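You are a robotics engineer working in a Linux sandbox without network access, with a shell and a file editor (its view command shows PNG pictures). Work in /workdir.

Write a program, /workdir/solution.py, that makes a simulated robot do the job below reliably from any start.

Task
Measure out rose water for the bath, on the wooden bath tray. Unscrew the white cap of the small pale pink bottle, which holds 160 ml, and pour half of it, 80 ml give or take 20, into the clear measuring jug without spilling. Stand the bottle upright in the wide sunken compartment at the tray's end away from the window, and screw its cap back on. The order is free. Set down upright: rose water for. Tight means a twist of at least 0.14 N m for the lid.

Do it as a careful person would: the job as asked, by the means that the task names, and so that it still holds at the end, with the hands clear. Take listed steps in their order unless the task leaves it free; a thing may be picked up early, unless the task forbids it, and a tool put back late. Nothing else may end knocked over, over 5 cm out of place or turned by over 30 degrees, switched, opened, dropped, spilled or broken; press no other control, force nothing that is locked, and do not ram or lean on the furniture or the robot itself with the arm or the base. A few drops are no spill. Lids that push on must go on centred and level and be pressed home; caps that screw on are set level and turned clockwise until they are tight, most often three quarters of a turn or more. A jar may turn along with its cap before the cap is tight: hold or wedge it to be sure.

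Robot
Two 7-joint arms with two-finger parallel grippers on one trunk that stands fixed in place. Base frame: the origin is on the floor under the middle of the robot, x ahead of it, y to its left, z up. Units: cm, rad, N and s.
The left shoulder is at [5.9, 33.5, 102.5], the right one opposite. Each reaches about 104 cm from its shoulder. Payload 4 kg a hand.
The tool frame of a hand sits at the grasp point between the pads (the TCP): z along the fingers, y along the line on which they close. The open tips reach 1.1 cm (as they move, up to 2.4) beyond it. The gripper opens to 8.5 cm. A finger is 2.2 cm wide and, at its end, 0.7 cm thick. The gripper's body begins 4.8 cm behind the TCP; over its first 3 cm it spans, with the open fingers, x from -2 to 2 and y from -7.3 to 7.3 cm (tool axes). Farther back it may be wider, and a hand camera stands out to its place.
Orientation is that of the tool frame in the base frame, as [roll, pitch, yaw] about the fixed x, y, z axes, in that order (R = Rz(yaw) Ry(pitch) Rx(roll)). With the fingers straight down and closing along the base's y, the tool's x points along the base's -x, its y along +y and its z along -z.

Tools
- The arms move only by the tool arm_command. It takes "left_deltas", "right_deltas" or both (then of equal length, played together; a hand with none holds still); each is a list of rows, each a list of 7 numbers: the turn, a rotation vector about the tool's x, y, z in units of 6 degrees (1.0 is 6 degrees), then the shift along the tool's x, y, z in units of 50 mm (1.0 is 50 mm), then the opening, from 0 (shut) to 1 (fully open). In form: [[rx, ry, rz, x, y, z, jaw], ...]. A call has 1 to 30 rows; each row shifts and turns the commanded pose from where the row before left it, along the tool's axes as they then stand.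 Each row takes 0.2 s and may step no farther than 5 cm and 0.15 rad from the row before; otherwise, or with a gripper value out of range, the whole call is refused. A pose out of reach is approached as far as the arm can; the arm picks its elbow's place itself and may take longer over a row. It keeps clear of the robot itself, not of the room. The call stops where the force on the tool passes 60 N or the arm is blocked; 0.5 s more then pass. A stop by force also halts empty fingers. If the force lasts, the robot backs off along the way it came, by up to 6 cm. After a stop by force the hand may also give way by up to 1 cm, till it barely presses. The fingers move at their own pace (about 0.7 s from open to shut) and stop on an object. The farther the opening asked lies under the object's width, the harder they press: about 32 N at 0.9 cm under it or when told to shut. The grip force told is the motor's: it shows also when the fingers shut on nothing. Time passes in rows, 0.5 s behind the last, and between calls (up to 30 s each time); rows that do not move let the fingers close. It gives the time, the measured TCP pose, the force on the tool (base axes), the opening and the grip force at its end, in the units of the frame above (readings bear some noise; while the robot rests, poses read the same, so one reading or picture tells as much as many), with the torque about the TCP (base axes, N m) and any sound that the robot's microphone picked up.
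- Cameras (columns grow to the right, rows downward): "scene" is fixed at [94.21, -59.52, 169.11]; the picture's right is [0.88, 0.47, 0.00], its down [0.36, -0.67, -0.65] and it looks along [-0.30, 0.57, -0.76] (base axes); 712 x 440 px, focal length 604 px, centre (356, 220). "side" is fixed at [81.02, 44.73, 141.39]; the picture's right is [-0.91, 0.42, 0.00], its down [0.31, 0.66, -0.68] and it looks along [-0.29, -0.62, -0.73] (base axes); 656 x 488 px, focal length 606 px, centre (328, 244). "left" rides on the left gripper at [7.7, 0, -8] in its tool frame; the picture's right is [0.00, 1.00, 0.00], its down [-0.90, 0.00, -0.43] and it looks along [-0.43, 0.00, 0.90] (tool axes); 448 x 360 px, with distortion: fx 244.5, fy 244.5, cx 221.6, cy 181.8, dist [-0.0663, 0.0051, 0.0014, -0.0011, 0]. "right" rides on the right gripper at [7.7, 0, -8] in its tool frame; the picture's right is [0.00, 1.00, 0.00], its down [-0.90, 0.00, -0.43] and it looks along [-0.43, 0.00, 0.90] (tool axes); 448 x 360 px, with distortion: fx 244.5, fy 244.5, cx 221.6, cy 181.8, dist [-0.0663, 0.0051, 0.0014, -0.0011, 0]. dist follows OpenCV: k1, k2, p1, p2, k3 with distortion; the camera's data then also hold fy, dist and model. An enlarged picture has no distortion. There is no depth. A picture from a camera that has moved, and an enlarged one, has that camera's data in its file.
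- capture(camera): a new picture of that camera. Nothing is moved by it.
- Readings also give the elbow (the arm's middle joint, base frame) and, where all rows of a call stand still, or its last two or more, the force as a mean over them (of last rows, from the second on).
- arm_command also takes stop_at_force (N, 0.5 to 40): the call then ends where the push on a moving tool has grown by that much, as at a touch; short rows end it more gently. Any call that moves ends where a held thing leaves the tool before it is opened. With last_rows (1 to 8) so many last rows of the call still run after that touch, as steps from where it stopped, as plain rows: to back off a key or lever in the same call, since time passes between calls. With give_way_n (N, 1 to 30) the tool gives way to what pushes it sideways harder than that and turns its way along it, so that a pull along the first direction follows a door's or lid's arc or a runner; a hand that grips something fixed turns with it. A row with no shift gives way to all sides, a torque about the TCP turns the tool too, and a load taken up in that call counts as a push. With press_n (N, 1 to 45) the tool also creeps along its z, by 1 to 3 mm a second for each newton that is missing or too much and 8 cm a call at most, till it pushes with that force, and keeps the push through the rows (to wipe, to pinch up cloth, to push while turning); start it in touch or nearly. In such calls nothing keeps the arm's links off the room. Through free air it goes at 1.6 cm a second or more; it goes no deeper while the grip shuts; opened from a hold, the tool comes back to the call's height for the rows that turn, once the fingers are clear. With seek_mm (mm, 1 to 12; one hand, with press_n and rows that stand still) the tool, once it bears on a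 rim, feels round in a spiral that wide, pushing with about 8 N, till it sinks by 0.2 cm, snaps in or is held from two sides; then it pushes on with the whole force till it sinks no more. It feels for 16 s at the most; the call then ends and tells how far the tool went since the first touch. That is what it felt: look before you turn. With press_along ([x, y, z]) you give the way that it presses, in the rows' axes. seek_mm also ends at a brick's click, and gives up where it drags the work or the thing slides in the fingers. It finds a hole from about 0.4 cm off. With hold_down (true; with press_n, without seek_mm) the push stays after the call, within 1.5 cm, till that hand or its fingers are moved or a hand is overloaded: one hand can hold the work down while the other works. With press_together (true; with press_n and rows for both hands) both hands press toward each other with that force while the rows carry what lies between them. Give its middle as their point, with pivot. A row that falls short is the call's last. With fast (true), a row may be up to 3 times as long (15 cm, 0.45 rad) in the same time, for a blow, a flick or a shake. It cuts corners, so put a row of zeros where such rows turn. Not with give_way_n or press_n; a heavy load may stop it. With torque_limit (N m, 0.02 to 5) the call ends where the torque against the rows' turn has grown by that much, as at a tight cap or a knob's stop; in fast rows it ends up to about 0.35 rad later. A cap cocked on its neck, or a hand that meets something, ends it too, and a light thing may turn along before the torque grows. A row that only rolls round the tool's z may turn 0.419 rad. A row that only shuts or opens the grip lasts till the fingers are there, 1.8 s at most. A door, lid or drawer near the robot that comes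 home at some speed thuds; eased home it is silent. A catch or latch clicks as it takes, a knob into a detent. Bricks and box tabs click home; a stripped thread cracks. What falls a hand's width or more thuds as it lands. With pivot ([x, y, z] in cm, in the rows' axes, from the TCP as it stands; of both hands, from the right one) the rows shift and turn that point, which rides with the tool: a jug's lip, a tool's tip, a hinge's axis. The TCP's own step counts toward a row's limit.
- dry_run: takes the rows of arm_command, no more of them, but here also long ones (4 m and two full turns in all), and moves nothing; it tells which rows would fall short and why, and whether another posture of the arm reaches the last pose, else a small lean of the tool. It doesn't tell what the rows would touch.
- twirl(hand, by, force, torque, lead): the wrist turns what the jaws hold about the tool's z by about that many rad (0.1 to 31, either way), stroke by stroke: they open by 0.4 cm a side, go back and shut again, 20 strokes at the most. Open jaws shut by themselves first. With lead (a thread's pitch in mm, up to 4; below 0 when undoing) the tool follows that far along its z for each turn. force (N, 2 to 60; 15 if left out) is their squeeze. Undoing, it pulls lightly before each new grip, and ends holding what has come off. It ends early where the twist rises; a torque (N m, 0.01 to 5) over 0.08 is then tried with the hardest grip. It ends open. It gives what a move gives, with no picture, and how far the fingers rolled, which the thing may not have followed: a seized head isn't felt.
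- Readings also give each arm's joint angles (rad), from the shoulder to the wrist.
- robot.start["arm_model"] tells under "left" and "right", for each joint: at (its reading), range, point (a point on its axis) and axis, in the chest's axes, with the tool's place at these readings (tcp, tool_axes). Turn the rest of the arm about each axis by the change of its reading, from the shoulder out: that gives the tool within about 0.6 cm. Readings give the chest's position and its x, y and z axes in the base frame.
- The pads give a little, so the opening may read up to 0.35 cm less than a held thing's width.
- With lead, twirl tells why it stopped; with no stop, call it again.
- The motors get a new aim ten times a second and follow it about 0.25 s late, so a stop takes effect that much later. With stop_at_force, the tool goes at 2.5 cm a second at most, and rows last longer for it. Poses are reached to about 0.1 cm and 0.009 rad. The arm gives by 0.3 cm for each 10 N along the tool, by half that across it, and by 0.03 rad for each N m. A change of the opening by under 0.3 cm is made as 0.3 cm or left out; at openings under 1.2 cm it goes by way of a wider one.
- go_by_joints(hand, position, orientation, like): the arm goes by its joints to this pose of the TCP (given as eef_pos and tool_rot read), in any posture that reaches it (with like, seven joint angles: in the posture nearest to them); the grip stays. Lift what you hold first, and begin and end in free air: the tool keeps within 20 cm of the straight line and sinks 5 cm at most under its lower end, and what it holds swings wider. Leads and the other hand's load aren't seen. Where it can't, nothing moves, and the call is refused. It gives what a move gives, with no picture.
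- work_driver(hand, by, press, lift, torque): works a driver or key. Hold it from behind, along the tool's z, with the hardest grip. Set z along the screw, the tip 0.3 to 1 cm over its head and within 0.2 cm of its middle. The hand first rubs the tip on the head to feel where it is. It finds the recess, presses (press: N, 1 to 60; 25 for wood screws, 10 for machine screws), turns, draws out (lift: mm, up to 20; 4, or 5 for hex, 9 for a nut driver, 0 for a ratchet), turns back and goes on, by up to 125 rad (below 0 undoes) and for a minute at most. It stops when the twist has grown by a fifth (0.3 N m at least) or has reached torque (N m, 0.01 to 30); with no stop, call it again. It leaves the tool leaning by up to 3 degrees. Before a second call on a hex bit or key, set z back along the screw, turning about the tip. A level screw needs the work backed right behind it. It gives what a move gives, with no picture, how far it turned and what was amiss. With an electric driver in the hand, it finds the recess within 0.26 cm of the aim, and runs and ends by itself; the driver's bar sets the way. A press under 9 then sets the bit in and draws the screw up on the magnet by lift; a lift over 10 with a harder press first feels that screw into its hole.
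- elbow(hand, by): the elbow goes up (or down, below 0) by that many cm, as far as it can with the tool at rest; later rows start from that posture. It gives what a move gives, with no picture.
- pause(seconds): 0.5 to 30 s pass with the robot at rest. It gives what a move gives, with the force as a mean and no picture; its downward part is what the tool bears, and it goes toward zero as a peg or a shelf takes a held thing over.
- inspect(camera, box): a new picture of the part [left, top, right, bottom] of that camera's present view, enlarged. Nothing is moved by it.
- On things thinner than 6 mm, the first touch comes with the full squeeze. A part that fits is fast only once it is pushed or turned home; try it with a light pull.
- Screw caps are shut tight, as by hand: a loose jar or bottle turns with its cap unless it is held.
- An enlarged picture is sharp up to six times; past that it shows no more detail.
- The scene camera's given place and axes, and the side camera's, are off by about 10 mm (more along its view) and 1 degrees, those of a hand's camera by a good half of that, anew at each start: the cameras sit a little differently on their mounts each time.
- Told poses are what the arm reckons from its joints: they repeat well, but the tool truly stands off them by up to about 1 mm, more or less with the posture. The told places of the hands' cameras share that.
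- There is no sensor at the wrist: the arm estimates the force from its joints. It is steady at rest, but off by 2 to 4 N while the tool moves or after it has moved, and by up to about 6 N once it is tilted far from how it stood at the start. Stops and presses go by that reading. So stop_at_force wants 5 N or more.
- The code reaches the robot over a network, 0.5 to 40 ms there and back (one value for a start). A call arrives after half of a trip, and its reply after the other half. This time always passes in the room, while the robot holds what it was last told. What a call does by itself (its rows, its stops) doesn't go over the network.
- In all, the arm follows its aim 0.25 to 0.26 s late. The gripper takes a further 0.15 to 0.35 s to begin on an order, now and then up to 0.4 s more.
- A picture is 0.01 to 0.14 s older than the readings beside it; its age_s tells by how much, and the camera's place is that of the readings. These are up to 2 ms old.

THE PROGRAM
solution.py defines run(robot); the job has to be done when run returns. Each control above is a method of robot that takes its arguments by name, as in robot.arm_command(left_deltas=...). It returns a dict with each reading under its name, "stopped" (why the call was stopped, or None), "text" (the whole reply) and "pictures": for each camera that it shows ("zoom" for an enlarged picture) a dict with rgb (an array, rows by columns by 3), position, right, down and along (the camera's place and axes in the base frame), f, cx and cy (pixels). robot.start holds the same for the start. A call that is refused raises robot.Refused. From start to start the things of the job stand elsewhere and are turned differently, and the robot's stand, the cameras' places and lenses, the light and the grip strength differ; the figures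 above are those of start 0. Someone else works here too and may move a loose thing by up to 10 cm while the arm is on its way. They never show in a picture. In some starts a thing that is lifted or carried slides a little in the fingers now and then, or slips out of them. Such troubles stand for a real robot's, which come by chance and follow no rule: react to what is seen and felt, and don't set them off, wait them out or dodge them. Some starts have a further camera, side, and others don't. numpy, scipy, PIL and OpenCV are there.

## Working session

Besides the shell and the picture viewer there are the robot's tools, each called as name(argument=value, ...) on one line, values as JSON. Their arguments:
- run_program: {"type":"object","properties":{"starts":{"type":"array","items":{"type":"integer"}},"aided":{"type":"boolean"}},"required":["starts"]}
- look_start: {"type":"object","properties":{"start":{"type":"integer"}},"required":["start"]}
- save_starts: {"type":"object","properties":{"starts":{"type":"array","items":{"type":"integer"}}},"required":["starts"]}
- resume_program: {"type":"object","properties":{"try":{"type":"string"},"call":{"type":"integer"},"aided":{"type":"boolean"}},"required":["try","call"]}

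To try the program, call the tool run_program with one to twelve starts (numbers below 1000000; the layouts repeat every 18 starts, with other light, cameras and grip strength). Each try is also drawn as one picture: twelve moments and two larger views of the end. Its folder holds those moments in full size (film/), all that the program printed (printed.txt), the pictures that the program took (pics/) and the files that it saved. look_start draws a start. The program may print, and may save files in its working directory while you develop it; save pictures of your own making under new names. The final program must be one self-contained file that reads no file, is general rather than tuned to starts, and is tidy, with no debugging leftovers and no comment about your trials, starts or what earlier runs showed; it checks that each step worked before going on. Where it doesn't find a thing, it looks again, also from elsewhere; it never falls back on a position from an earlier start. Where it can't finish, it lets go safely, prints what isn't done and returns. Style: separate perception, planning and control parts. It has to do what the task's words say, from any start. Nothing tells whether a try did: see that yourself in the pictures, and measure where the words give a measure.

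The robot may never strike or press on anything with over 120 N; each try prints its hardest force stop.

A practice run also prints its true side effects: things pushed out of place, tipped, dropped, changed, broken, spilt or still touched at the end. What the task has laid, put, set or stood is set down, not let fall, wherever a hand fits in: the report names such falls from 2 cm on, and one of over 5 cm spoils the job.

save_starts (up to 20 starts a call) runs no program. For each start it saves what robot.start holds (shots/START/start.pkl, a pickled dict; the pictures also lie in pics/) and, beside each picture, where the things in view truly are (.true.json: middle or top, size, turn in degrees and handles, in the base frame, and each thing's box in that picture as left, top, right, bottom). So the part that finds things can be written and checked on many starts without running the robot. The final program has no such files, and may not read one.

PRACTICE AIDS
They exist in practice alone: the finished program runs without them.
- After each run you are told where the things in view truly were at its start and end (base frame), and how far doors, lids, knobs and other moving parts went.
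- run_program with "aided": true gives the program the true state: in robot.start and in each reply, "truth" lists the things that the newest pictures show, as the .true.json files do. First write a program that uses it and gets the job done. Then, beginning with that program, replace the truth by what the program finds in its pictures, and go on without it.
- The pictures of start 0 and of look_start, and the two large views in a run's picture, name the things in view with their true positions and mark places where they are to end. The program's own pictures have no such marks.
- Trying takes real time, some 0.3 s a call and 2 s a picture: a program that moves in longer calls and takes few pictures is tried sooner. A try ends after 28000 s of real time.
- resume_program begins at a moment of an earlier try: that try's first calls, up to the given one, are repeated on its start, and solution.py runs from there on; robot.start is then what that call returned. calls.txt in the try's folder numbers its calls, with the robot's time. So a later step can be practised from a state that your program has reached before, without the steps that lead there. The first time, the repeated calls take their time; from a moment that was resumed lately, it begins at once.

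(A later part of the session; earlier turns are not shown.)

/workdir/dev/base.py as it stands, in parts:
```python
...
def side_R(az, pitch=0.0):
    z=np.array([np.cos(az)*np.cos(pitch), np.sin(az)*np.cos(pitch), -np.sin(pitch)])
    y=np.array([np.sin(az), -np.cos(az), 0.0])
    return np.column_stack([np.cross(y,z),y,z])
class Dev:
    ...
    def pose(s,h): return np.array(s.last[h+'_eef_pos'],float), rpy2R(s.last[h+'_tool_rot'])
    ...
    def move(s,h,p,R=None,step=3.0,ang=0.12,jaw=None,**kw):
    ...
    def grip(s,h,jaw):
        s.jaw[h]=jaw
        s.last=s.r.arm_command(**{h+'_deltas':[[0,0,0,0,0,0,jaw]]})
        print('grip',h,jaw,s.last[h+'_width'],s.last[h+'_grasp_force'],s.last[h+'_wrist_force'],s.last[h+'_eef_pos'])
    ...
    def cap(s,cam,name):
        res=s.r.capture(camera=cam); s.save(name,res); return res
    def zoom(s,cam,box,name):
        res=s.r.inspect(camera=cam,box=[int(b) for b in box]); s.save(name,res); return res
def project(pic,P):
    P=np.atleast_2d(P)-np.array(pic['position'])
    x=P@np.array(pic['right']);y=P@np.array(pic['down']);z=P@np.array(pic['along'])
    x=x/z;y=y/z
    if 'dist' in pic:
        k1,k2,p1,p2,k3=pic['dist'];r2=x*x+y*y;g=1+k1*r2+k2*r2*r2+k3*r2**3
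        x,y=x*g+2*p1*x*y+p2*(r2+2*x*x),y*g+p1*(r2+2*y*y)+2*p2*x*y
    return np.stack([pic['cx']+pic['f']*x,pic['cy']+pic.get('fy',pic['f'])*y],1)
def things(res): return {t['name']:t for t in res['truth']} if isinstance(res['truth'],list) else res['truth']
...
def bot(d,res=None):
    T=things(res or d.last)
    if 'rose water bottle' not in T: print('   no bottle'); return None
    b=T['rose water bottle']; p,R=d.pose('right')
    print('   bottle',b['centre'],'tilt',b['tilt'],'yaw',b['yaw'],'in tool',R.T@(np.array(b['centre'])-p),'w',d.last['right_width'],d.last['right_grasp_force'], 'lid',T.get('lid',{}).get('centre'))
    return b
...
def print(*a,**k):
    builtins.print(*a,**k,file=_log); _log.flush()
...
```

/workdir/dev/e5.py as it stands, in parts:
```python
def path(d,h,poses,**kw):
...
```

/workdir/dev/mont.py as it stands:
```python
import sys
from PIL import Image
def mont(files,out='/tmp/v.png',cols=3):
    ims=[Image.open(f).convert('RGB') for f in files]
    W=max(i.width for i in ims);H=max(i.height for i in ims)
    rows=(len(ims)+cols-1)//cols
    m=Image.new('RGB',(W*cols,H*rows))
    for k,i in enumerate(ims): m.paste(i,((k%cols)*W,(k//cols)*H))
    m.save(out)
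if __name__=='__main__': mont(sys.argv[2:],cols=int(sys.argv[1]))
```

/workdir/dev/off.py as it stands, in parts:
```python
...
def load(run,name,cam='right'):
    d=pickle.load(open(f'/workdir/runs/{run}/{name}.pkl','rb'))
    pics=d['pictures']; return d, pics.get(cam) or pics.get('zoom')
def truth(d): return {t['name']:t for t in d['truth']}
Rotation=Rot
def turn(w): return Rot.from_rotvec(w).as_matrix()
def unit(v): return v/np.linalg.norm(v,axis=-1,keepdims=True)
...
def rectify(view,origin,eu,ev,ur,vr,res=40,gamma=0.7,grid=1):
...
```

View /tmp/v.png

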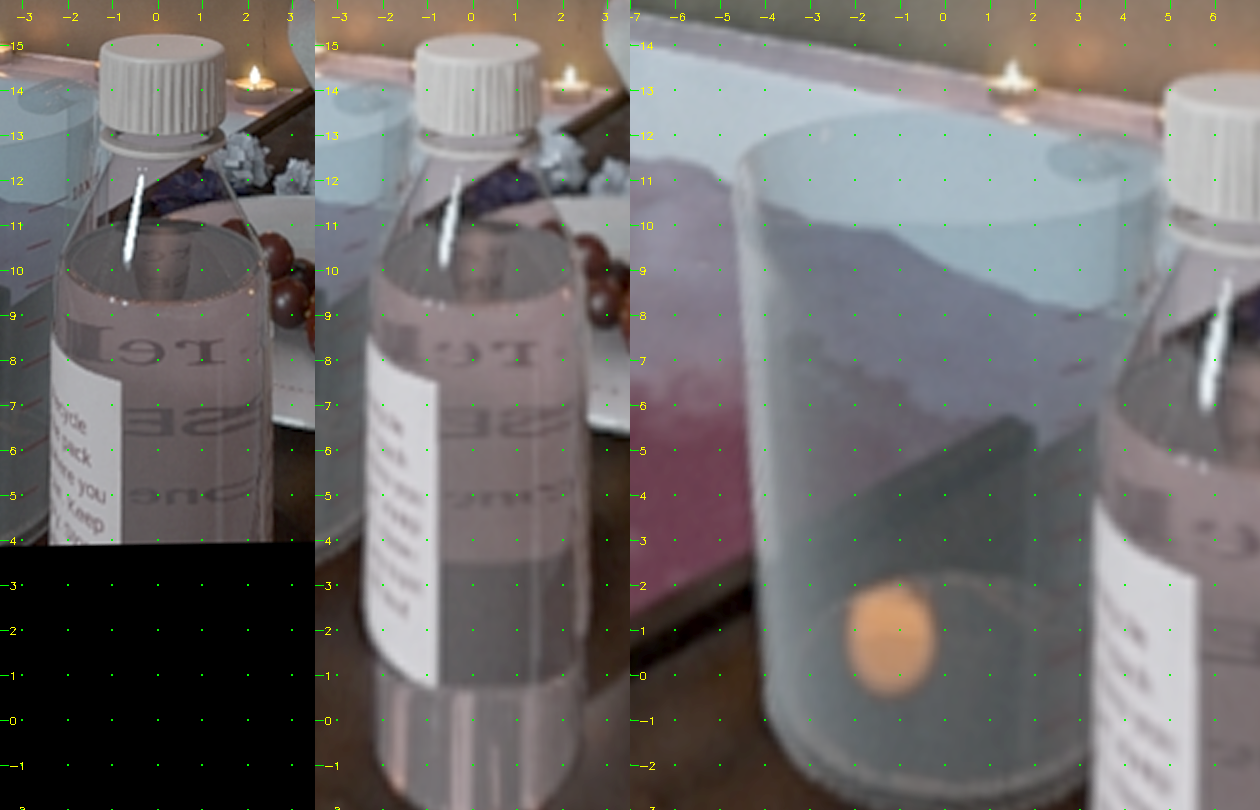

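View /tmp/v1.png

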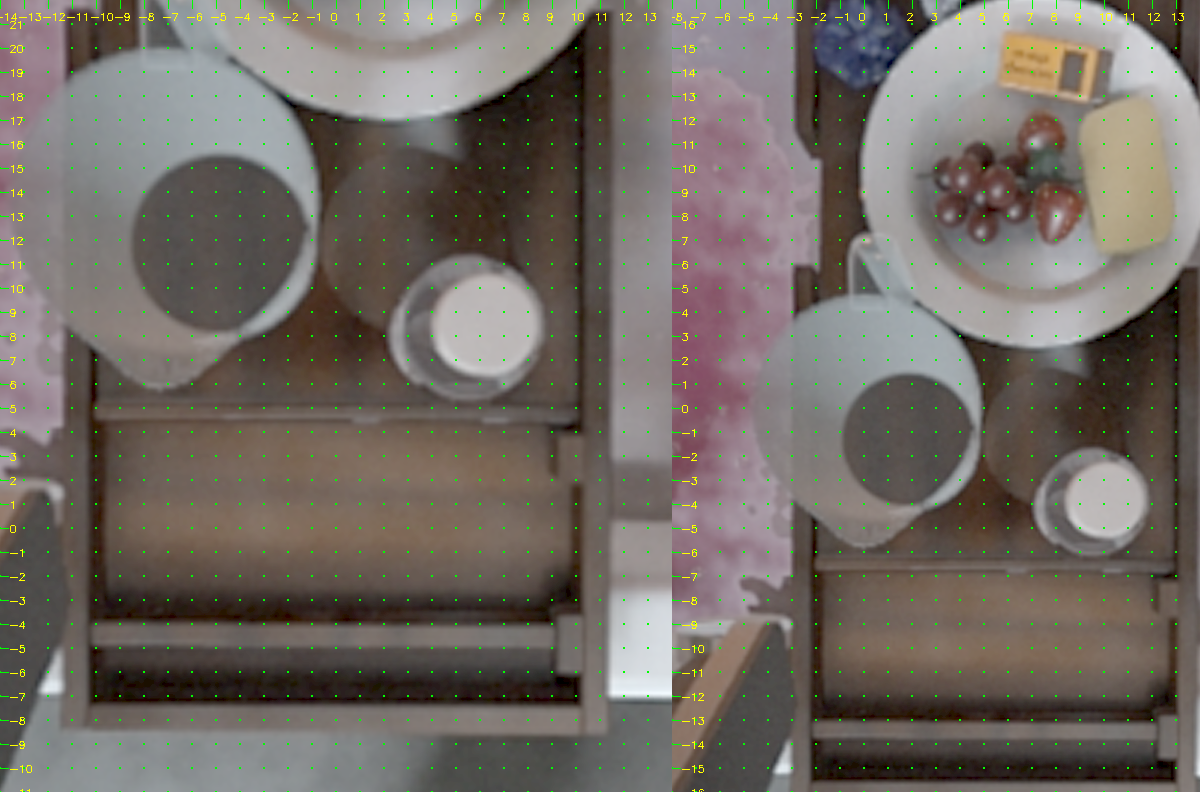

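```bash
cd /workdir; cat runs/007_start0/calls.txt | tail -5; cat > dev/e7.py <<'EOF'
def brief(r,h): return [l for l in r['text'].split('\n') if not l.startswith(('left_','right_','chest')) or l.startswith((h+'_eef',h+'_wrist',h+'_torque',h+'_width',h+'_joint'))]
def run(robot):
    d=Dev(robot); d.jaw={'left':0,'right':0}
    R=side_R(np.radians(30),np.radians(5))
    d.move('right',[68,3,79],R,step=2)
    d.move('right',[68,3,65.5],R,step=2)
    d.move('right',[68,3,63.5],R,step=0.2,stop_at_force=6); print(brief(d.last,'right')); bot(d)
    d.grip('right',0.68); bot(d)
    d.move('right',[68,3,64.4],R)
    d.grip('right',0.0); bot(d)
    d.cap('right','r0'); d.zoom('right',[112,40,336,220],'r0z')
    b=np.array(things(d.last)['rose water bottle']['centre'])
    RL=d.pose('left')[1]
    d.move('left',[b[0],b[1],78],RL,step=2)
    d.move('left',[b[0],b[1],74.9],RL,step=1)
    d.cap('right','r1'); print(things(d.last).get('lid'))
    d.move('left',[b[0],b[1],72.4],RL,step=0.15,stop_at_force=5); print(brief(d.last,'left'));print(things(d.last).get('lid'))
    d.cap('right','r2')
    for k in range(3):
        d.last=robot.twirl(hand='left',by=7.0,force=20,lead=3,torque=0.3)
        print(brief(d.last,'left')); print(things(d.last).get('lid')); bot(d)
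        d.cap('right',f't{k}')
        if 'stopped' in d.last['text']: break
    d.jaw['left']=0.6
    d.move('left',d.pose('left')[0]+[0,0,10],step=1)
    d.cap('right','u'); d.zoom('right',[112,40,336,220],'uz'); print(things(d.last).get('lid'))
    d.grip('right',0.9)
    d.move('right',d.pose('right')[0]-R[:,2]*10+[0,0,1],R)
    d.cap('right','e');d.zoom('right',[112,40,336,220],'ez')
EOF
cat dev/base.py dev/kin.py dev/e7.py > solution.py
```

```text
65 99.9 s arm_command
66 99.9 s capture
67 99.9 s inspect
68 100.0 s capture
69 100.0 s inspect
```

resume_program(try="runs/007_start0", call=65, aided=true)

```text
start 0: the program ran to its end; ended at 172 s after 24 calls; force stops 0; side effects: none; picture: runs/009_start0/film.png
truly, at the start (base frame, cm): rose water bottle middle [76.2, -3.7, 66.2], turned 140.0 degrees; measuring jug middle [81.2, 6.0, 64.6], turned 0.0 degrees; bath tray's end compartment top [68.0, 1.0, 57.0], turned -90.0 degrees; lid middle [76.2, -3.7, 73.1], turned 140.0 degrees
truly, at the end (base frame, cm): rose water bottle middle [68.1, 3.0, 64.4], turned 135.0 degrees; measuring jug middle [81.2, 6.0, 64.6], turned 0.0 degrees; bath tray's end compartment top [68.0, 1.0, 57.0], turned -90.0 degrees; lid middle [68.1, 3.0, 71.4], turned -135.0 degrees; strawberry middle [92.4, -2.4, 60.3], turned 70.0 degrees; bunch of grapes middle [93.8, 1.7, 60.9], turned -80.0 degrees; snack plate middle [94.8, -1.2, 59.8], turned -90.0 degrees; cheese slice middle [94.5, -6.3, 60.6], turned -78.0 degrees; cheese slice middle [94.5, -6.1, 60.2], turned -83.0 degrees; strawberry middle [97.0, -1.4, 60.3], turned -78.0 degrees; chocolate bar middle [100.5, -2.3, 60.4], turned -101.0 degrees; crumpled wrapper middle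 [102.8, 8.6, 59.9], turned -80.0 degrees; bath tray middle [99.4, 1.0, 58.0], turned -90.0 degrees; orange slice middle [109.6, 2.5, 73.3], turned -97.0 degrees; crumpled tissue middle [105.4, 4.1, 60.4], turned -20.0 degrees; wine glass middle [111.2, 2.6, 69.7], turned -90.0 degrees
```

```bash
cd /workdir/runs/009_start0; cut -c1-520 log.txt;  python3 /workdir/dev/mont.py 4 r0_right.png r0z_zoom.png r1_right.png r2_right.png t0_right.png uz_zoom.png e_right.png ez_zoom.png
```

```text
move right [68.  3. 79.] err [-0.05  0.05  0.07] [-0.149 -0.291  0.533] stop None F [2.8, -0.4, -0.8] q [0.237, 1.381, -0.4, 1.815, 0.154, -1.445, 0.384] t 102.1
move right [68.   3.  65.5] err [ 0.03 -0.02 -0.1 ] [ 0.387  0.199 -0.075] stop None F [2.5, 0.7, -0.6] q [0.271, 1.696, -0.33, 1.524, 0.257, -1.477, 0.339] t 104.0
move right [68.   3.  63.5] err [0.1  0.02 1.53] [ 0.387  0.085 -0.076] stop stopped in row 5 (right hand): the force on the tool changed by as much as was asked; the commanded pose now lies on the row's line, as far along as the tool got F [1.5, 0.1, 1.4] q [0.272, 1.703, -0.328, 1.513, 0.258, -1.473, 0.337] t 105.6
['time: 105.6', 'right_eef_pos: [68.1, 3.02, 65.03]', 'right_wrist_force: [1.5, 0.1, 1.4]', 'right_torque: [0.02, 0.06, 0.33]', 'right_width: 4.6', 'right_joint angles: [0.272, 1.703, -0.328, 1.513, 0.258, -1.473, 0.337]', "right joints allow a turn about the tool's z of: [4.189, -4.014]", "stopped in row 5 (right hand): the force on the tool changed by as much as was asked; the commanded pose now lies on the row's line, as far along as the tool got"]
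   bottle [68.0, 3.0, 64.5] tilt 2 yaw 136.0 in tool [-0.536 -0.034 -0.051] w 4.6 29.1 lid [60.0, 17.1, 85.2]
grip right 0.68 5.84 0.0 [1.4, 0.7, 0.4] [68.05, 3.03, 65.04]
   bottle [68.1, 3.0, 64.4] tilt 0 yaw 135.0 in tool [-0.635  0.05   0.083] w 5.84 0.0 lid [60.0, 17.1, 85.2]
move right [68.   3.  64.4] err [-0.06 -0.05 -0.03] [ 0.33   0.085 -0.071] stop None F [1.7, 1.4, 0.8] q [0.274, 1.719, -0.325, 1.499, 0.262, -1.477, 0.333] t 107.5
grip right 0.0 4.6 31.6 [1.8, 1.4, 0.6] [67.96, 2.93, 64.38]
   bottle [68.1, 3.0, 64.4] tilt 0 yaw 135.0 in tool [0.033 0.01  0.154] w 4.6 31.6 lid [60.0, 17.1, 85.2]
move left [68.1  3.  78. ] err [ 0.04  0.11 -0.06] [0. 0. 0.] stop None F [1.9, 0.3, 0.6] q [0.59, 1.201, 0.494, 0.712, -0.478, 1.302, -2.744] t 111.9
move left [68.1  3.  74.9] err [ 0.04 -0.1   0.06] [-0.    -0.057  0.   ] stop None F [2.3, -1.5, 0.3] q [0.592, 1.237, 0.487, 0.726, -0.487, 1.251, -2.74] t 113.2
{'name': 'lid', 'centre': [68.1, 2.8, 73.6], 'size': [2.8, 2.8, 1.6], 'yaw': 68.0, 'tilt': 0, 'foot_top_z': [72.8, 74.4]}
move left [68.1  3.  72.4] err [-0.02 -0.06  1.56] [0. 0. 0.] stop stopped in row 11 (left hand): the force on the tool changed by as much as was asked; the commanded pose now lies on the row's line, as far along as the tool got F [2.0, -1.0, 1.2] q [0.592, 1.251, 0.483, 0.73, -0.489, 1.236, -2.738] t 116.0
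['time: 116.0', 'left_eef_pos: [68.08, 2.94, 73.96]', 'left_wrist_force: [2.0, -1.0, 1.2]', 'left_torque: [0.13, 0.41, -0.01]', 'left_width: 2.73', 'left_joint angles: [0.592, 1.251, 0.483, 0.73, -0.489, 1.236, -2.738]', "left joints allow a turn about the tool's z of: [6.283, -0.349]", "stopped in row 11 (left hand): the force on the tool changed by as much as was asked; the commanded pose now lies on the row's line, as far along as the tool got"]
{'name': 'lid', 'centre': [68.1, 2.8, 72.6], 'size': [2.8, 2.8, 1.6], 'yaw': 68.0, 'tilt': 0, 'foot_top_z': [71.8, 73.4]}
['time: 139.1', 'left_eef_pos: [68.18, 3.07, 72.87]', 'left_wrist_force: [1.6, -1.7, -0.6]', 'left_torque: [0.22, 0.23, 0.05]', 'left_width: 4.12', 'left_joint angles: [0.384, 1.26, -0.199, 0.705, 0.192, 1.189, 0.862]', 'fingers rolled: 6.999', 'strokes: 3']
{'name': 'lid', 'centre': [68.1, 3.0, 71.5], 'size': [2.8, 2.8, 1.6], 'yaw': 27.0, 'tilt': 0, 'foot_top_z': [70.7, 72.3]}
   bottle [68.1, 3.1, 64.4] tilt 0 yaw 135.0 in tool [ 0.038 -0.053  0.203] w 4.6 31.5 lid [68.1, 3.0, 71.5]
['time: 166.6', 'left_eef_pos: [68.14, 3.1, 72.79]', 'left_wrist_force: [2.1, 0.0, -0.6]', 'left_torque: [0.07, 0.38, 0.0]', 'left_width: 4.12', 'left_joint angles: [0.45, 1.243, 0.03, 0.728, -0.044, 1.166, -0.274]', 'fingers rolled: 2.758', 'strokes: 4', 'stopped: the twist at the wrist rose to the torque asked for']
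{'name': 'lid', 'centre': [68.1, 3.0, 71.4], 'size': [2.8, 2.8, 1.6], 'yaw': -135.0, 'tilt': 0, 'foot_top_z': [70.5, 72.2]}
   bottle [68.1, 3.0, 64.4] tilt 0 yaw 135.0 in tool [0.034 0.015 0.162] w 4.6 30.8 lid [68.1, 3.0, 71.4]
move left [68.14  3.1  82.79] err [ 0.05  0.   -0.01] [0. 0. 0.] stop None F [1.3, -1.3, -1.3] q [0.449, 1.131, 0.03, 0.653, -0.04, 1.353, -0.279] t 169.2
{'name': 'lid', 'centre': [68.1, 3.0, 71.4], 'size': [2.8, 2.8, 1.6], 'yaw': -135.0, 'tilt': 0, 'foot_top_z': [70.5, 72.2]}
grip right 0.9 7.64 0.1 [3.2, 0.6, 1.9] [67.96, 2.93, 64.38]
move right [59.333 -2.051 66.252] err [ 0.047 -0.029  0.008] [-0.127 -0.317 -0.029] stop None F [4.0, 1.0, -0.7] q [0.236, 1.716, -0.295, 1.827, 0.291, -1.78, 0.396] t 171.9
```

View /tmp/v.png

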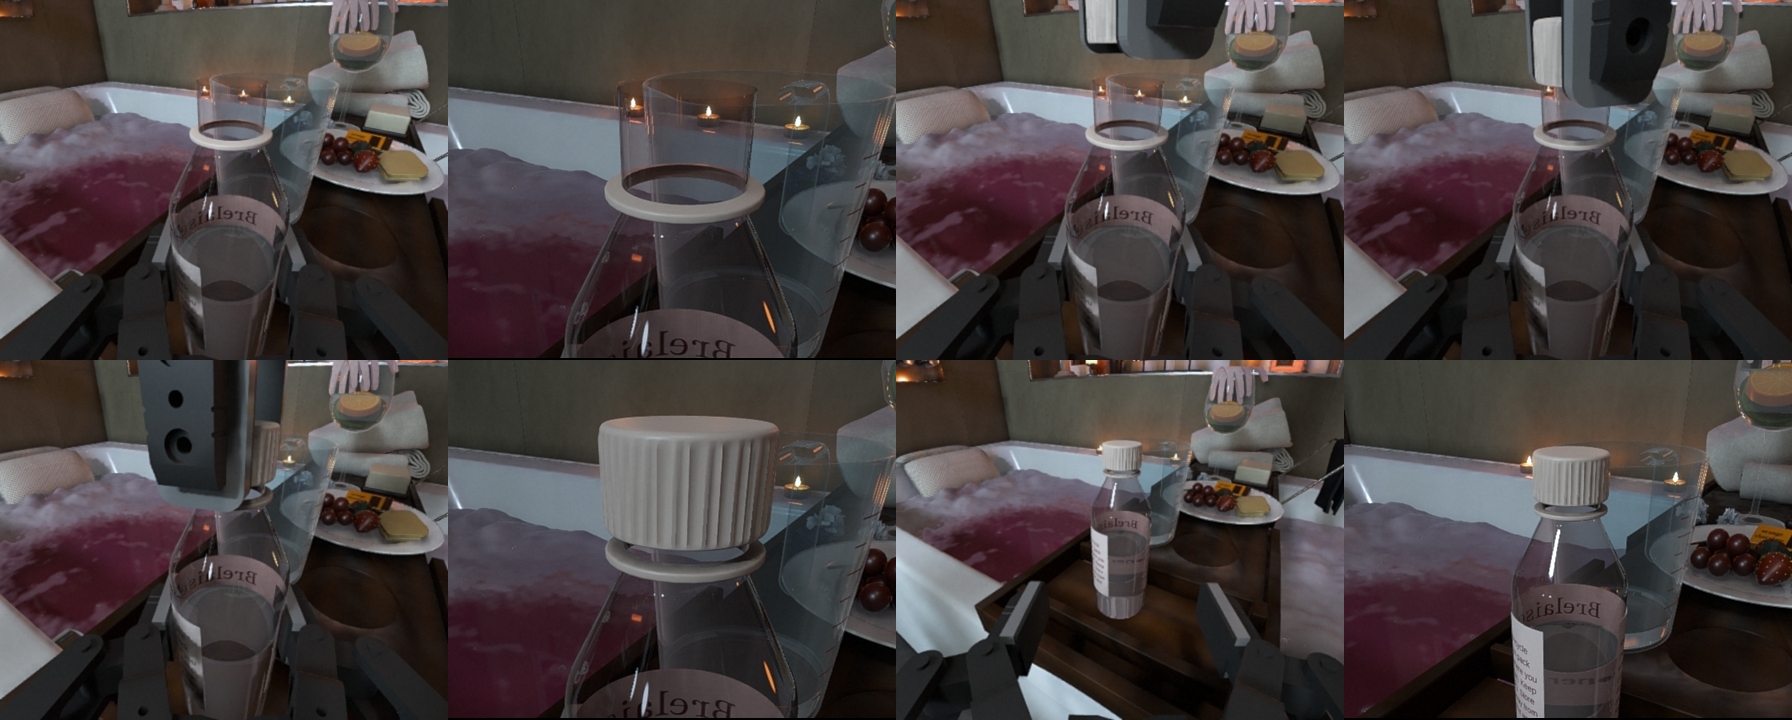

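```bash
cd /workdir; cat > dev/p_view.py <<'EOF'
class View:
    """One picture with its camera; `mount` corrects the told place (cm and rad, camera axes)."""

    def __init__(self, picture, mount=np.zeros(6)):
        self.rgb = picture["rgb"]
        self.focal = np.array([picture["f"], picture.get("fy", picture["f"])])
        self.centre = np.array([picture["cx"], picture["cy"]]) - 0.5
        self.dist = np.array(picture.get("dist", np.zeros(5)), float)
        self.told_position = np.array(picture["position"], float)
        told = np.column_stack([picture["right"], picture["down"], picture["along"]])
        self.told_axes = Rotation.from_matrix(told).as_matrix()
        self.remount(mount)
        self._slopes = {}

    def remount(self, mount):
        self.position = self.told_position + self.told_axes @ mount[:3]
        self.axes = self.told_axes @ turn(mount[3:])

    def project(self, points):
        local = (points - self.position) @ self.axes
        depth = np.maximum(local[..., 2], 0.5)
        x, y = local[..., 0] / depth, local[..., 1] / depth
        k1, k2, p1, p2, _ = self.dist
        r2 = np.minimum(x * x + y * y, 2.5)
        gain = 1 + k1 * r2 + k2 * r2 * r2
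        bent = np.stack([x * gain + 2 * p1 * x * y + p2 * (r2 + 2 * x * x),
                         y * gain + p1 * (r2 + 2 * y * y) + 2 * p2 * x * y], -1)
        return bent * self.focal + self.centre

    def camera_rays(self, pixels):
        matrix = np.array([[self.focal[0], 0, self.centre[0]], [0, self.focal[1], self.centre[1]], [0, 0, 1]])
        flat = cv2.undistortPoints(np.asarray(pixels, float).reshape(-1, 1, 2), matrix, self.dist)[:, 0]
        return unit(np.column_stack([flat, np.ones(len(flat))]))

    def slopes(self, blur):
        """Change of log colour across one blur width: rows x columns x (3 along u, 3 along v)."""
        if blur not in self._slopes:
            floor = 0.08 * np.percentile(self.rgb, 95)
            image = cv2.GaussianBlur(np.log(self.rgb.astype(np.float32) + np.float32(floor)), (0, 0), blur)
            along_v, along_u = np.gradient(image, axis=(0, 1))
            self._slopes[blur] = np.concatenate([along_u, along_v], -1) * np.float32(2.5 * np.hypot(blur, 0.7))
        return self._slopes[blur]

    def edge_support(self, points, tangents, sides, blur, knee):
        """0 to 1 for each outline point. sides: 1 if the left of the line is brighter, -1 if darker, 0 if either."""
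        pixels = self.project(points)
        ahead = unit(self.project(points + 0.02 * tangents) - pixels).astype(np.float32)
        slopes = sample(self.slopes(blur), pixels)
        across = slopes[..., :3] * ahead[..., 1:] - slopes[..., 3:] * ahead[..., :1]
        along = slopes[..., :3] * ahead[..., :1] + slopes[..., 3:] * ahead[..., 1:]
        step = np.where(sides == 0, np.sqrt((across ** 2).mean(-1)), sides * across.mean(-1))
        step = np.maximum(step - np.sqrt((along ** 2).mean(-1)), 0)
        return step / (step + knee)


def sample(image, pixels):
    """Bilinear values at the pixels; zero outside the picture."""
    rows, columns = image.shape[:2]
    u, v = pixels[..., 0], pixels[..., 1]
    inside = (u >= 0) & (v >= 0) & (u < columns - 1) & (v < rows - 1)
    u, v = np.where(inside, u, 0), np.where(inside, v, 0)
    i, j = v.astype(int), u.astype(int)
    a, b = (v - i).astype(np.float32)[..., None], (u - j).astype(np.float32)[..., None]
    top = image[i, j] * (1 - b) + image[i, j + 1] * b
    bottom = image[i + 1, j] * (1 - b) + image[i + 1, j + 1] * b
    return (top * (1 - a) + bottom * a) * inside[..., None]


class RoundOutline:
    """The outline of a thing that is round about an axis; a guess is the place of its height 0.

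    arcs: (height, radius, first and last degree from the side that faces the eye, points, side)
    walls: (lower height and radius, upper height and radius, points, side)
    """

    def __init__(self, arcs=(), walls=(), axis=UP):
        self.arcs, self.walls, self.axis = arcs, walls, np.asarray(axis, float)

    def __call__(self, guesses, eye):
        sight = eye - guesses
        eye_height = (sight @ self.axis)[:, None]
        flat = sight - eye_height * self.axis
        distance = np.linalg.norm(flat, axis=1, keepdims=True) + 1e-6
        front = (flat / distance)[:, None]
        flank = np.cross(self.axis, front)
        points, tangents, sides = [], [], []

        def add(height, radius, angle, forward, rise, spread, side):
            outward = np.cos(angle)[..., None] * front + np.sin(angle)[..., None] * flank
            points.append(guesses[:, None] + height[..., None] * self.axis + radius[..., None] * outward)
            tangents.append(forward * np.cross(self.axis, outward) + rise * self.axis + spread * outward)
            sides.append(np.full(len(height), side))

        for height, radius, first, last, count, side in self.arcs:
            angle = np.radians(first + (last - first) * (np.arange(count) + 0.5) / count)
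            add(np.full(count, height), np.full(count, radius), angle[None], 1, 0, 0, side)
        for (low, low_radius), (high, high_radius), count, side in self.walls:
            flare = (high_radius - low_radius) / (high - low)
            height = low + (high - low) * (np.arange(count) + 0.5) / count
            radius = low_radius + flare * (height - low)
            angle = np.arccos(np.clip((radius + flare * (eye_height - height)) / distance, -1, 1))
            for sense in (1, -1):
                add(height, radius, sense * angle, 0, sense, sense * flare, side)
        return np.concatenate(points, 1), np.concatenate(tangents, 1), np.concatenate(sides)


def support(views, outline, guesses, blur, knee):
    """Mean edge support of each guess over all views."""
    scores = np.zeros(len(guesses))
    for first in range(0, len(guesses), 1500):
        part = slice(first, first + 1500)
        for view in views:
            scores[part] += view.edge_support(*outline(guesses[part], view.position), blur, knee).mean(1)
    return scores / len(views)


def lattice(centre, reach, step):
    """All guesses within `reach` of the centre, `step` apart; a reach of 0 holds that value."""
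    lines = [c + s * np.arange(-round(r / s), round(r / s) + 1)
             for c, r, s in np.broadcast(centre, reach, step)]
    return np.stack(np.meshgrid(*lines, indexing="ij"), -1).reshape(-1, len(lines))


def climb(score, guess, step, halvings=4):
    """Climbs from a guess to the nearest summit of the score; a step of 0 holds that value."""
    step = np.asarray(step, float)
    moves = lattice(np.zeros(len(step)), step > 0, 1.0)
    best = score(guess[None])[0]
    for _ in range(halvings):
        for _ in range(8):
            guesses = guess + moves * step
            scores = score(guesses)
            if scores.max() <= best + 1e-7:
                break
            guess, best = guesses[scores.argmax()], scores.max()
        step = step / 2
    return guess, best


def search(views, outline, guesses, step, blurs, knee, rivals=6):
    """The best supported place of an outline: the leading guesses, well apart, are each refined."""
    step = np.asarray(step, float)
    scores = support(views, outline, guesses, blurs[0], knee)
    found = []
    for _ in range(rivals):
        guess = guesses[scores.argmax()]
        scores[(np.abs(guesses - guess) <= 2.01 * step + 1e-6).all(1)] = -1
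        for stage, blur in enumerate(blurs):
            guess, score = climb(lambda g: support(views, outline, g, blur, knee), guess, step / 2 ** (stage + 1))
        found.append((guess, score))
    return max(found, key=lambda item: item[1])
EOF
sed -i 's/^def unit.*/def unit(v): return v\/(np.linalg.norm(v,axis=-1,keepdims=True)+1e-12)\nUP=np.array([0,0,1.])/' dev/off.py
cat >> dev/off.py <<'EOF'
def draw(view,outline,g,scale=1,im=None,col=(0,255,0),gamma=0.7):
    if im is None:
        im=cv2.resize((255*(view.rgb/255.)**gamma).astype(np.uint8)[...,::-1],None,fx=scale,fy=scale,interpolation=cv2.INTER_CUBIC)
    P,T,S=outline(np.array(g,float)[None],view.position)
    for q in view.project(P[0]):
        q=(q+0.5)*scale-0.5
        if np.abs(q).max()<5000: cv2.circle(im,(int(q[0]*16),int(q[1]*16)),14,col,-1,cv2.LINE_AA,4)
    return im
EOF
cat > /tmp/t.py <<'EOF'
import sys; sys.path.insert(0,'/workdir/dev')
from off import *
M=pickle.load(open('/workdir/dev/mounts.pkl','rb'))
CAPTOP=RoundOutline(arcs=[(0,1.38,90,270,14,1),(-1.6,1.4,-80,80,10,1)],walls=[((-1.5,1.4),(-0.1,1.4),2,1)])
CAP=RoundOutline(arcs=[(-0.03,1.36,95,265,16,0),(-1.6,1.38,-80,80,14,0)],walls=[((-1.5,1.4),(-0.15,1.4),8,0)])
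for s in range(9):
    run=f'008_start{s}'
    V={n:View(load(run,n)[1],M[run]) for n in ['v0','v1','v2','v3','v4','v5','v5z','v6','v7','v8']}
    T=truth(load(run,'v1')[0]); lid=np.array(T['lid']['centre'])+[0,0,0.8]; c=np.array(T["bath tray's end compartment"]['top'])
    t=time.time()
    g,sc=search([V['v1'],V['v2'],V['v3']],CAPTOP,lattice([c[0]+10,c[1],73.9],[17,13,0],0.5),[0.5,0.5,0.5],(2.0,1.0),0.25)
    o=[s,g-lid,round(sc,2),round(time.time()-t,1)]
    for n in ['v5','v5z','v6','v7']:
        v=V[n]
        g2,sc=search([v],CAP,lattice(g,[.6,.6,.6],0.15),[0.15]*3,(2.0,1.0),0.15,rivals=3)
        o+=[g2-lid,round(sc,2)]
    print(*o)
EOF
python3 /tmp/t.py
```

```text
0 [-0.122 -0.019 -0.312] 0.7 0.3 [ 0.225 -0.028 -0.116] 0.55 [ 0.211 -0.005 -0.111] 0.6 [ 0.056 -0.009 -0.092] 0.6 [ 0.014 -0.033 -0.073] 0.65
1 [-0.041 -0.062 -0.203] 0.68 0.3 [ 0.288 -0.109 -0.203] 0.55 [ 0.48  -0.03  -0.278] 0.59 [ 0.278 -0.006 -0.212] 0.65 [ 0.142 -0.119 -0.184] 0.7
2 [ 0.025 -0.009  0.094] 0.67 0.3 [0.934 0.375 0.042] 0.5 [0.377 0.009 0.15 ] 0.6 [ 0.166 -0.042  0.319] 0.66 [-0.012 -0.066  0.188] 0.63
3 [-0.094 -0.059 -0.187] 0.7 0.3 [ 0.037 -0.05   0.009] 0.63 [ 0.019 -0.05  -0.005] 0.66 [-0.028 -0.059 -0.019] 0.66 [-0.197 -0.097  0.028] 0.64
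4 [-0.147  0.128 -0.219] 0.69 0.3 [ 0.416  0.212 -0.195] 0.52 [ 0.12   0.044 -0.116] 0.6 [ 0.064 -0.031 -0.181] 0.63 [-0.025 -0.027 -0.162] 0.59
5 [-0.006  0.009 -0.016] 0.69 0.3 [0.195 0.014 0.064] 0.5 [0.134 0.009 0.069] 0.57 [0.303 0.206 0.088] 0.64 [0.069 0.014 0.111] 0.64
6 [-0.081  0.078 -0.172] 0.67 0.3 [ 0.247  0.125 -0.073] 0.5 [ 0.331  0.167 -0.134] 0.56 [ 0.261  0.237 -0.055] 0.55 [0.05  0.031 0.053] 0.63
7 [-0.037  0.056 -0.281] 0.64 0.3 [ 0.038 -0.019  0.019] 0.57 [ 0.08  -0.009  0.028] 0.64 [-0.009 -0.     0.103] 0.7 [-0.037 -0.033  0.066] 0.66
8 [-0.062 -0.066 -0.25 ] 0.68 0.3 [ 0.744  0.342 -0.297] 0.54 [ 0.261  0.094 -0.137] 0.6 [ 0.073 -0.033 -0.025] 0.61 [-0.02  -0.047 -0.011] 0.59
```

```bash
cd /workdir; cat > /tmp/t.py <<'EOF'
import sys; sys.path.insert(0,'/workdir/dev')
from off import *
M=pickle.load(open('/workdir/dev/mounts.pkl','rb'))
CAP=RoundOutline(arcs=[(-0.03,1.35,95,265,16,0),(-1.6,1.36,-80,80,14,0)],walls=[((-1.5,1.38),(-0.15,1.38),8,0)])
Z=np.arange(0,15.6,0.05);Rr=np.arange(0.6,3.0,0.02)
acc=np.zeros((3,len(Z),len(Rr)));ims=[]
def maps(v,foot,Z,Rr,flare=0):
    sight=v.position-foot;D=np.hypot(*sight[:2]);H=sight[2];f=unit(sight*[1,1,0]);fl=np.cross(UP,f)
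    z,r=np.meshgrid(Z,Rr,indexing='ij');out=[]
    k=flare(z) if callable(flare) else flare+0*z
    a=np.arccos(np.clip((r+k*(H-z))/D,-1,1));s=0
    for sg in(1,-1):
        o=np.cos(a)[...,None]*f+sg*np.sin(a)[...,None]*fl
        s=s+v.edge_support(foot+z[...,None]*UP+r[...,None]*o,UP+k[...,None]*o,np.zeros(1),0.8,0.15)/2
    out.append(s)
    for lo,hi in((-85,85),(95,265)):
        s=0
        for a in np.radians(np.linspace(lo,hi,15)):
            o=np.cos(a)*f+np.sin(a)*fl
            s=s+v.edge_support(foot+z[...,None]*UP+r[...,None]*o,np.cross(UP,o)+0*z[...,None],np.zeros(1),0.8,0.15)/15
        out.append(s)
    return np.array(out)
for s in range(9):
    run=f'008_start{s}'
    T=truth(load(run,'v1')[0]); lid=np.array(T['lid']['centre'])+[0,0,0.8]
    for n in ['v5z','v6','v7']:
        v=View(load(run,n)[1],M[run])
        g,sc=search([v],CAP,lattice(lid,[.45,.45,.45],0.15),[0.15]*3,(2.0,1.0),0.15,rivals=3)
        foot=g-[0,0,15.1]
        acc+=maps(v,foot,Z,Rr,lambda z:np.where((z>10.3)&(z<12.8),-0.45,0))
        if n=='v5z':
            h=unit((foot-v.position)*[1,1,0]); ims.append(rectify(v,foot,np.cross(h,UP),UP,(-2.8,2.8),(7,16),res=32))
acc/=27
out=[]
for a in acc:
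    im=cv2.resize((a[::-1]/a.max()*255).astype(np.uint8),None,fx=2,fy=3,interpolation=cv2.INTER_CUBIC);im=cv2.applyColorMap(im,cv2.COLORMAP_INFERNO)
    for z in range(16): y=int((Z[-1]-z)/0.05*3+1); cv2.putText(im,f'-{z}',(0,y+4),0,0.4,(0,255,0))
    for r in(1,1.5,2,2.5): x=int((r-0.6)/0.02*2+1); cv2.line(im,(x,0),(x,12),(0,255,0))
    out.append(im)
cv2.imwrite('/tmp/v.png',np.hstack(out));cv2.imwrite('/tmp/v1.png',np.hstack(ims))
for z in np.arange(8,15.2,0.25):
    i=int(round(z/0.05)); print(z,Rr[acc[0,i].argmax()].round(2),acc[0,i].max().round(2),end=' | ')
EOF
python3 /tmp/t.py
```

```text
8.0 2.44 0.68 | 8.25 2.44 0.68 | 8.5 2.46 0.59 | 8.75 2.46 0.53 | 9.0 2.44 0.53 | 9.25 2.34 0.53 | 9.5 2.32 0.56 | 9.75 2.32 0.57 | 10.0 2.32 0.53 | 10.25 2.36 0.47 | 10.5 2.26 0.49 | 10.75 2.1 0.5 | 11.0 1.9 0.54 | 11.25 1.82 0.51 | 11.5 1.68 0.54 | 11.75 1.56 0.53 | 12.0 1.44 0.49 | 12.25 1.3 0.5 | 12.5 1.2 0.45 | 12.75 2.34 0.13 | 13.0 1.4 0.41 | 13.25 0.6 0.32 | 13.5 0.6 0.41 | 13.75 0.6 0.39 | 14.0 1.38 0.51 | 14.25 1.38 0.45 | 14.5 1.4 0.57 | 14.75 1.4 0.59 | 15.0 1.38 0.55 | 
```

View /tmp/v.png

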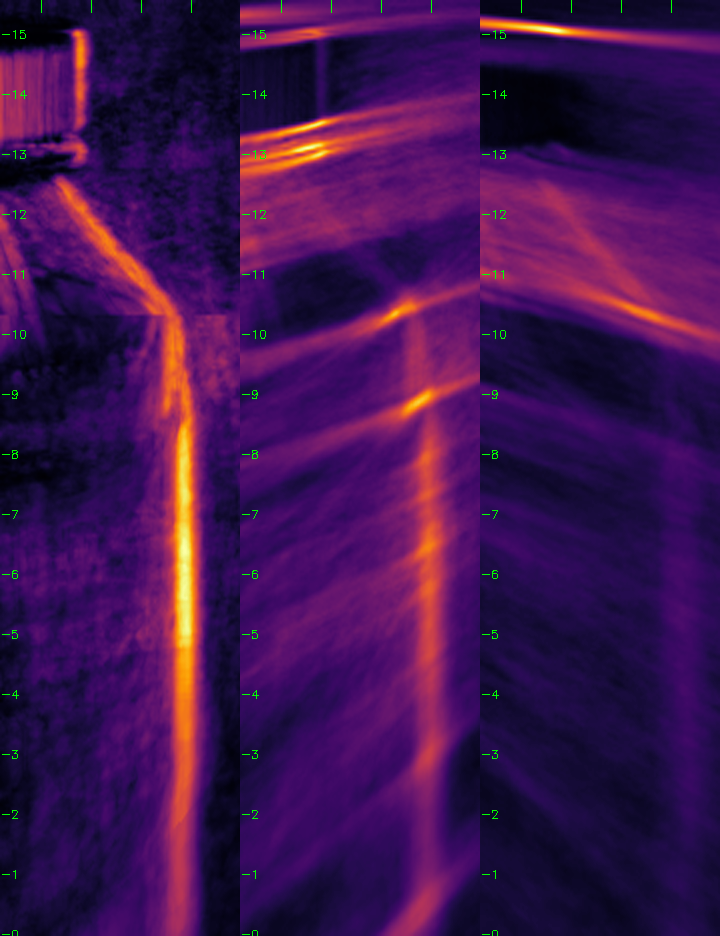

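View /tmp/v1.png

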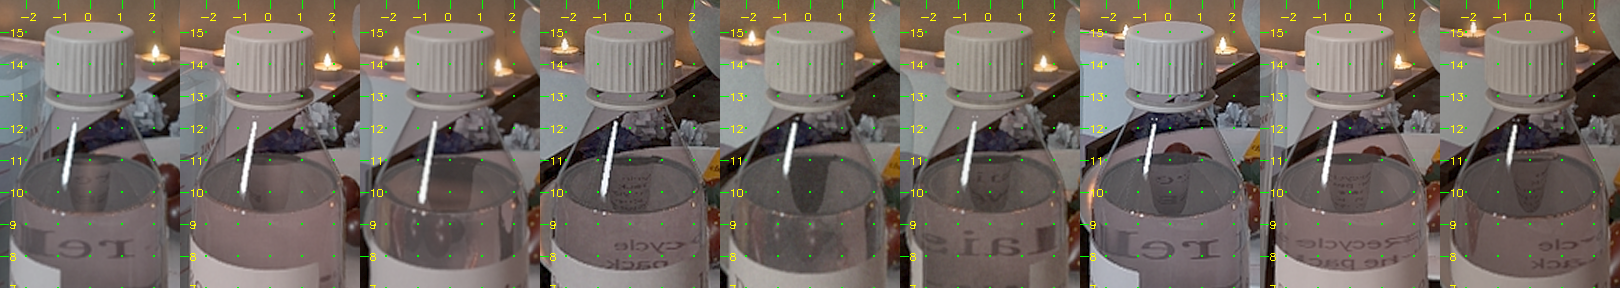

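```bash
cd /workdir; cat > /tmp/t.py <<'EOF'
import sys; sys.path.insert(0,'/workdir/dev')
from off import *
M=pickle.load(open('/workdir/dev/mounts.pkl','rb'))
CAP=RoundOutline(arcs=[(-0.03,1.35,95,265,16,0),(-1.6,1.36,-80,80,14,0)],walls=[((-1.5,1.38),(-0.15,1.38),8,0)])
IZ=[0.3,9.6,10.3,12.6,14.8];IR=[2.26,2.26,2.2,1.0,1.0]
z=np.arange(0.3,14.8,0.02)+0.01;r=np.interp(z,IZ,IR)
def vol(th,head=0):
    th=np.radians(th)
    # liquid where  z cos + y sin <= lip level, y up-side coordinate
    y=((14.8-z)*np.cos(th)-1.0*np.sin(th)+head)/np.sin(th)
    s=np.clip(y/r,-1,1)
    return np.sum(r*r*(np.arcsin(s)+s*np.sqrt(1-s*s)+np.pi/2))*0.02
print('V(10.38)',np.sum(np.pi*r[z<10.38]**2)*0.02,'cap',np.sum(np.pi*r**2)*0.02)
for th in (66,68,70,72,74,77,80,83,84,85,86,87,88,90): print(th,round(vol(th)),round(vol(th,0.2)),round(vol(th,0.3)),end=' | ')
print()
ims=[]
for n in ['e','ez','u']:
    v=View(load('009_start0',n)[1],M['008_start0'])
    g,sc=search([v],CAP,lattice([68.1,3,72.1],[.45,.45,.45],0.15),[0.15]*3,(2.0,1.0),0.15,rivals=3)
    foot=g-[0,0,15.1]; print(g,sc)
    h=unit((foot-v.position)*[1,1,0]); ims.append(rectify(v,foot,np.cross(h,UP),UP,(-3.2,3.2),(-2,16),res=40))
    L=np.arange(3,12,0.05)
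    for lo,hi in ((-80,80),(100,260)):
        S=[support([v],RoundOutline(arcs=[(l,2.25,lo,hi,24,0)]),foot[None],1.0,0.15)[0] for l in L]
        S=np.array(S); pk=[i for i in range(1,len(L)-1) if S[i]>S[i-1] and S[i]>=S[i+1]]; pk=sorted(pk,key=lambda i:-S[i])[:4]
        print(n,lo,[(L[i].round(2).item(),S[i].round(2).item()) for i in pk])
cv2.imwrite('/tmp/v.png',np.hstack(ims))
EOF
python3 /tmp/t.py
```

```text
V(10.38) 161.3579147319597 cap 186.44064019029594
66 171 175 177 | 68 168 172 174 | 70 163 168 171 | 72 158 164 167 | 74 151 158 161 | 77 137 146 150 | 80 117 127 132 | 83 93 104 110 | 84 85 96 102 | 85 77 88 94 | 86 70 80 86 | 87 62 72 78 | 88 54 64 70 | 90 39 49 54 | 
[68.405  3.483 71.945] 0.46886236950894317
e -80 [(8.9, 0.39), (6.8, 0.32), (5.1, 0.32), (4.9, 0.29)]
e 100 [(8.95, 0.4), (6.95, 0.35), (7.15, 0.31), (10.9, 0.3)]
[68.128  3.005 72.039] 0.5894758378730689
ez -80 [(7.1, 0.37), (8.85, 0.31), (5.35, 0.26), (9.4, 0.25)]
ez 100 [(9.05, 0.54), (7.1, 0.45), (7.45, 0.29), (10.85, 0.22)]
[68.039  2.981 72.039] 0.5851924725617103
u -80 [(7.15, 0.47), (7.5, 0.39), (7.7, 0.38), (5.4, 0.35)]
u 100 [(9.15, 0.71), (7.2, 0.46), (11.85, 0.34), (9.75, 0.31)]
```

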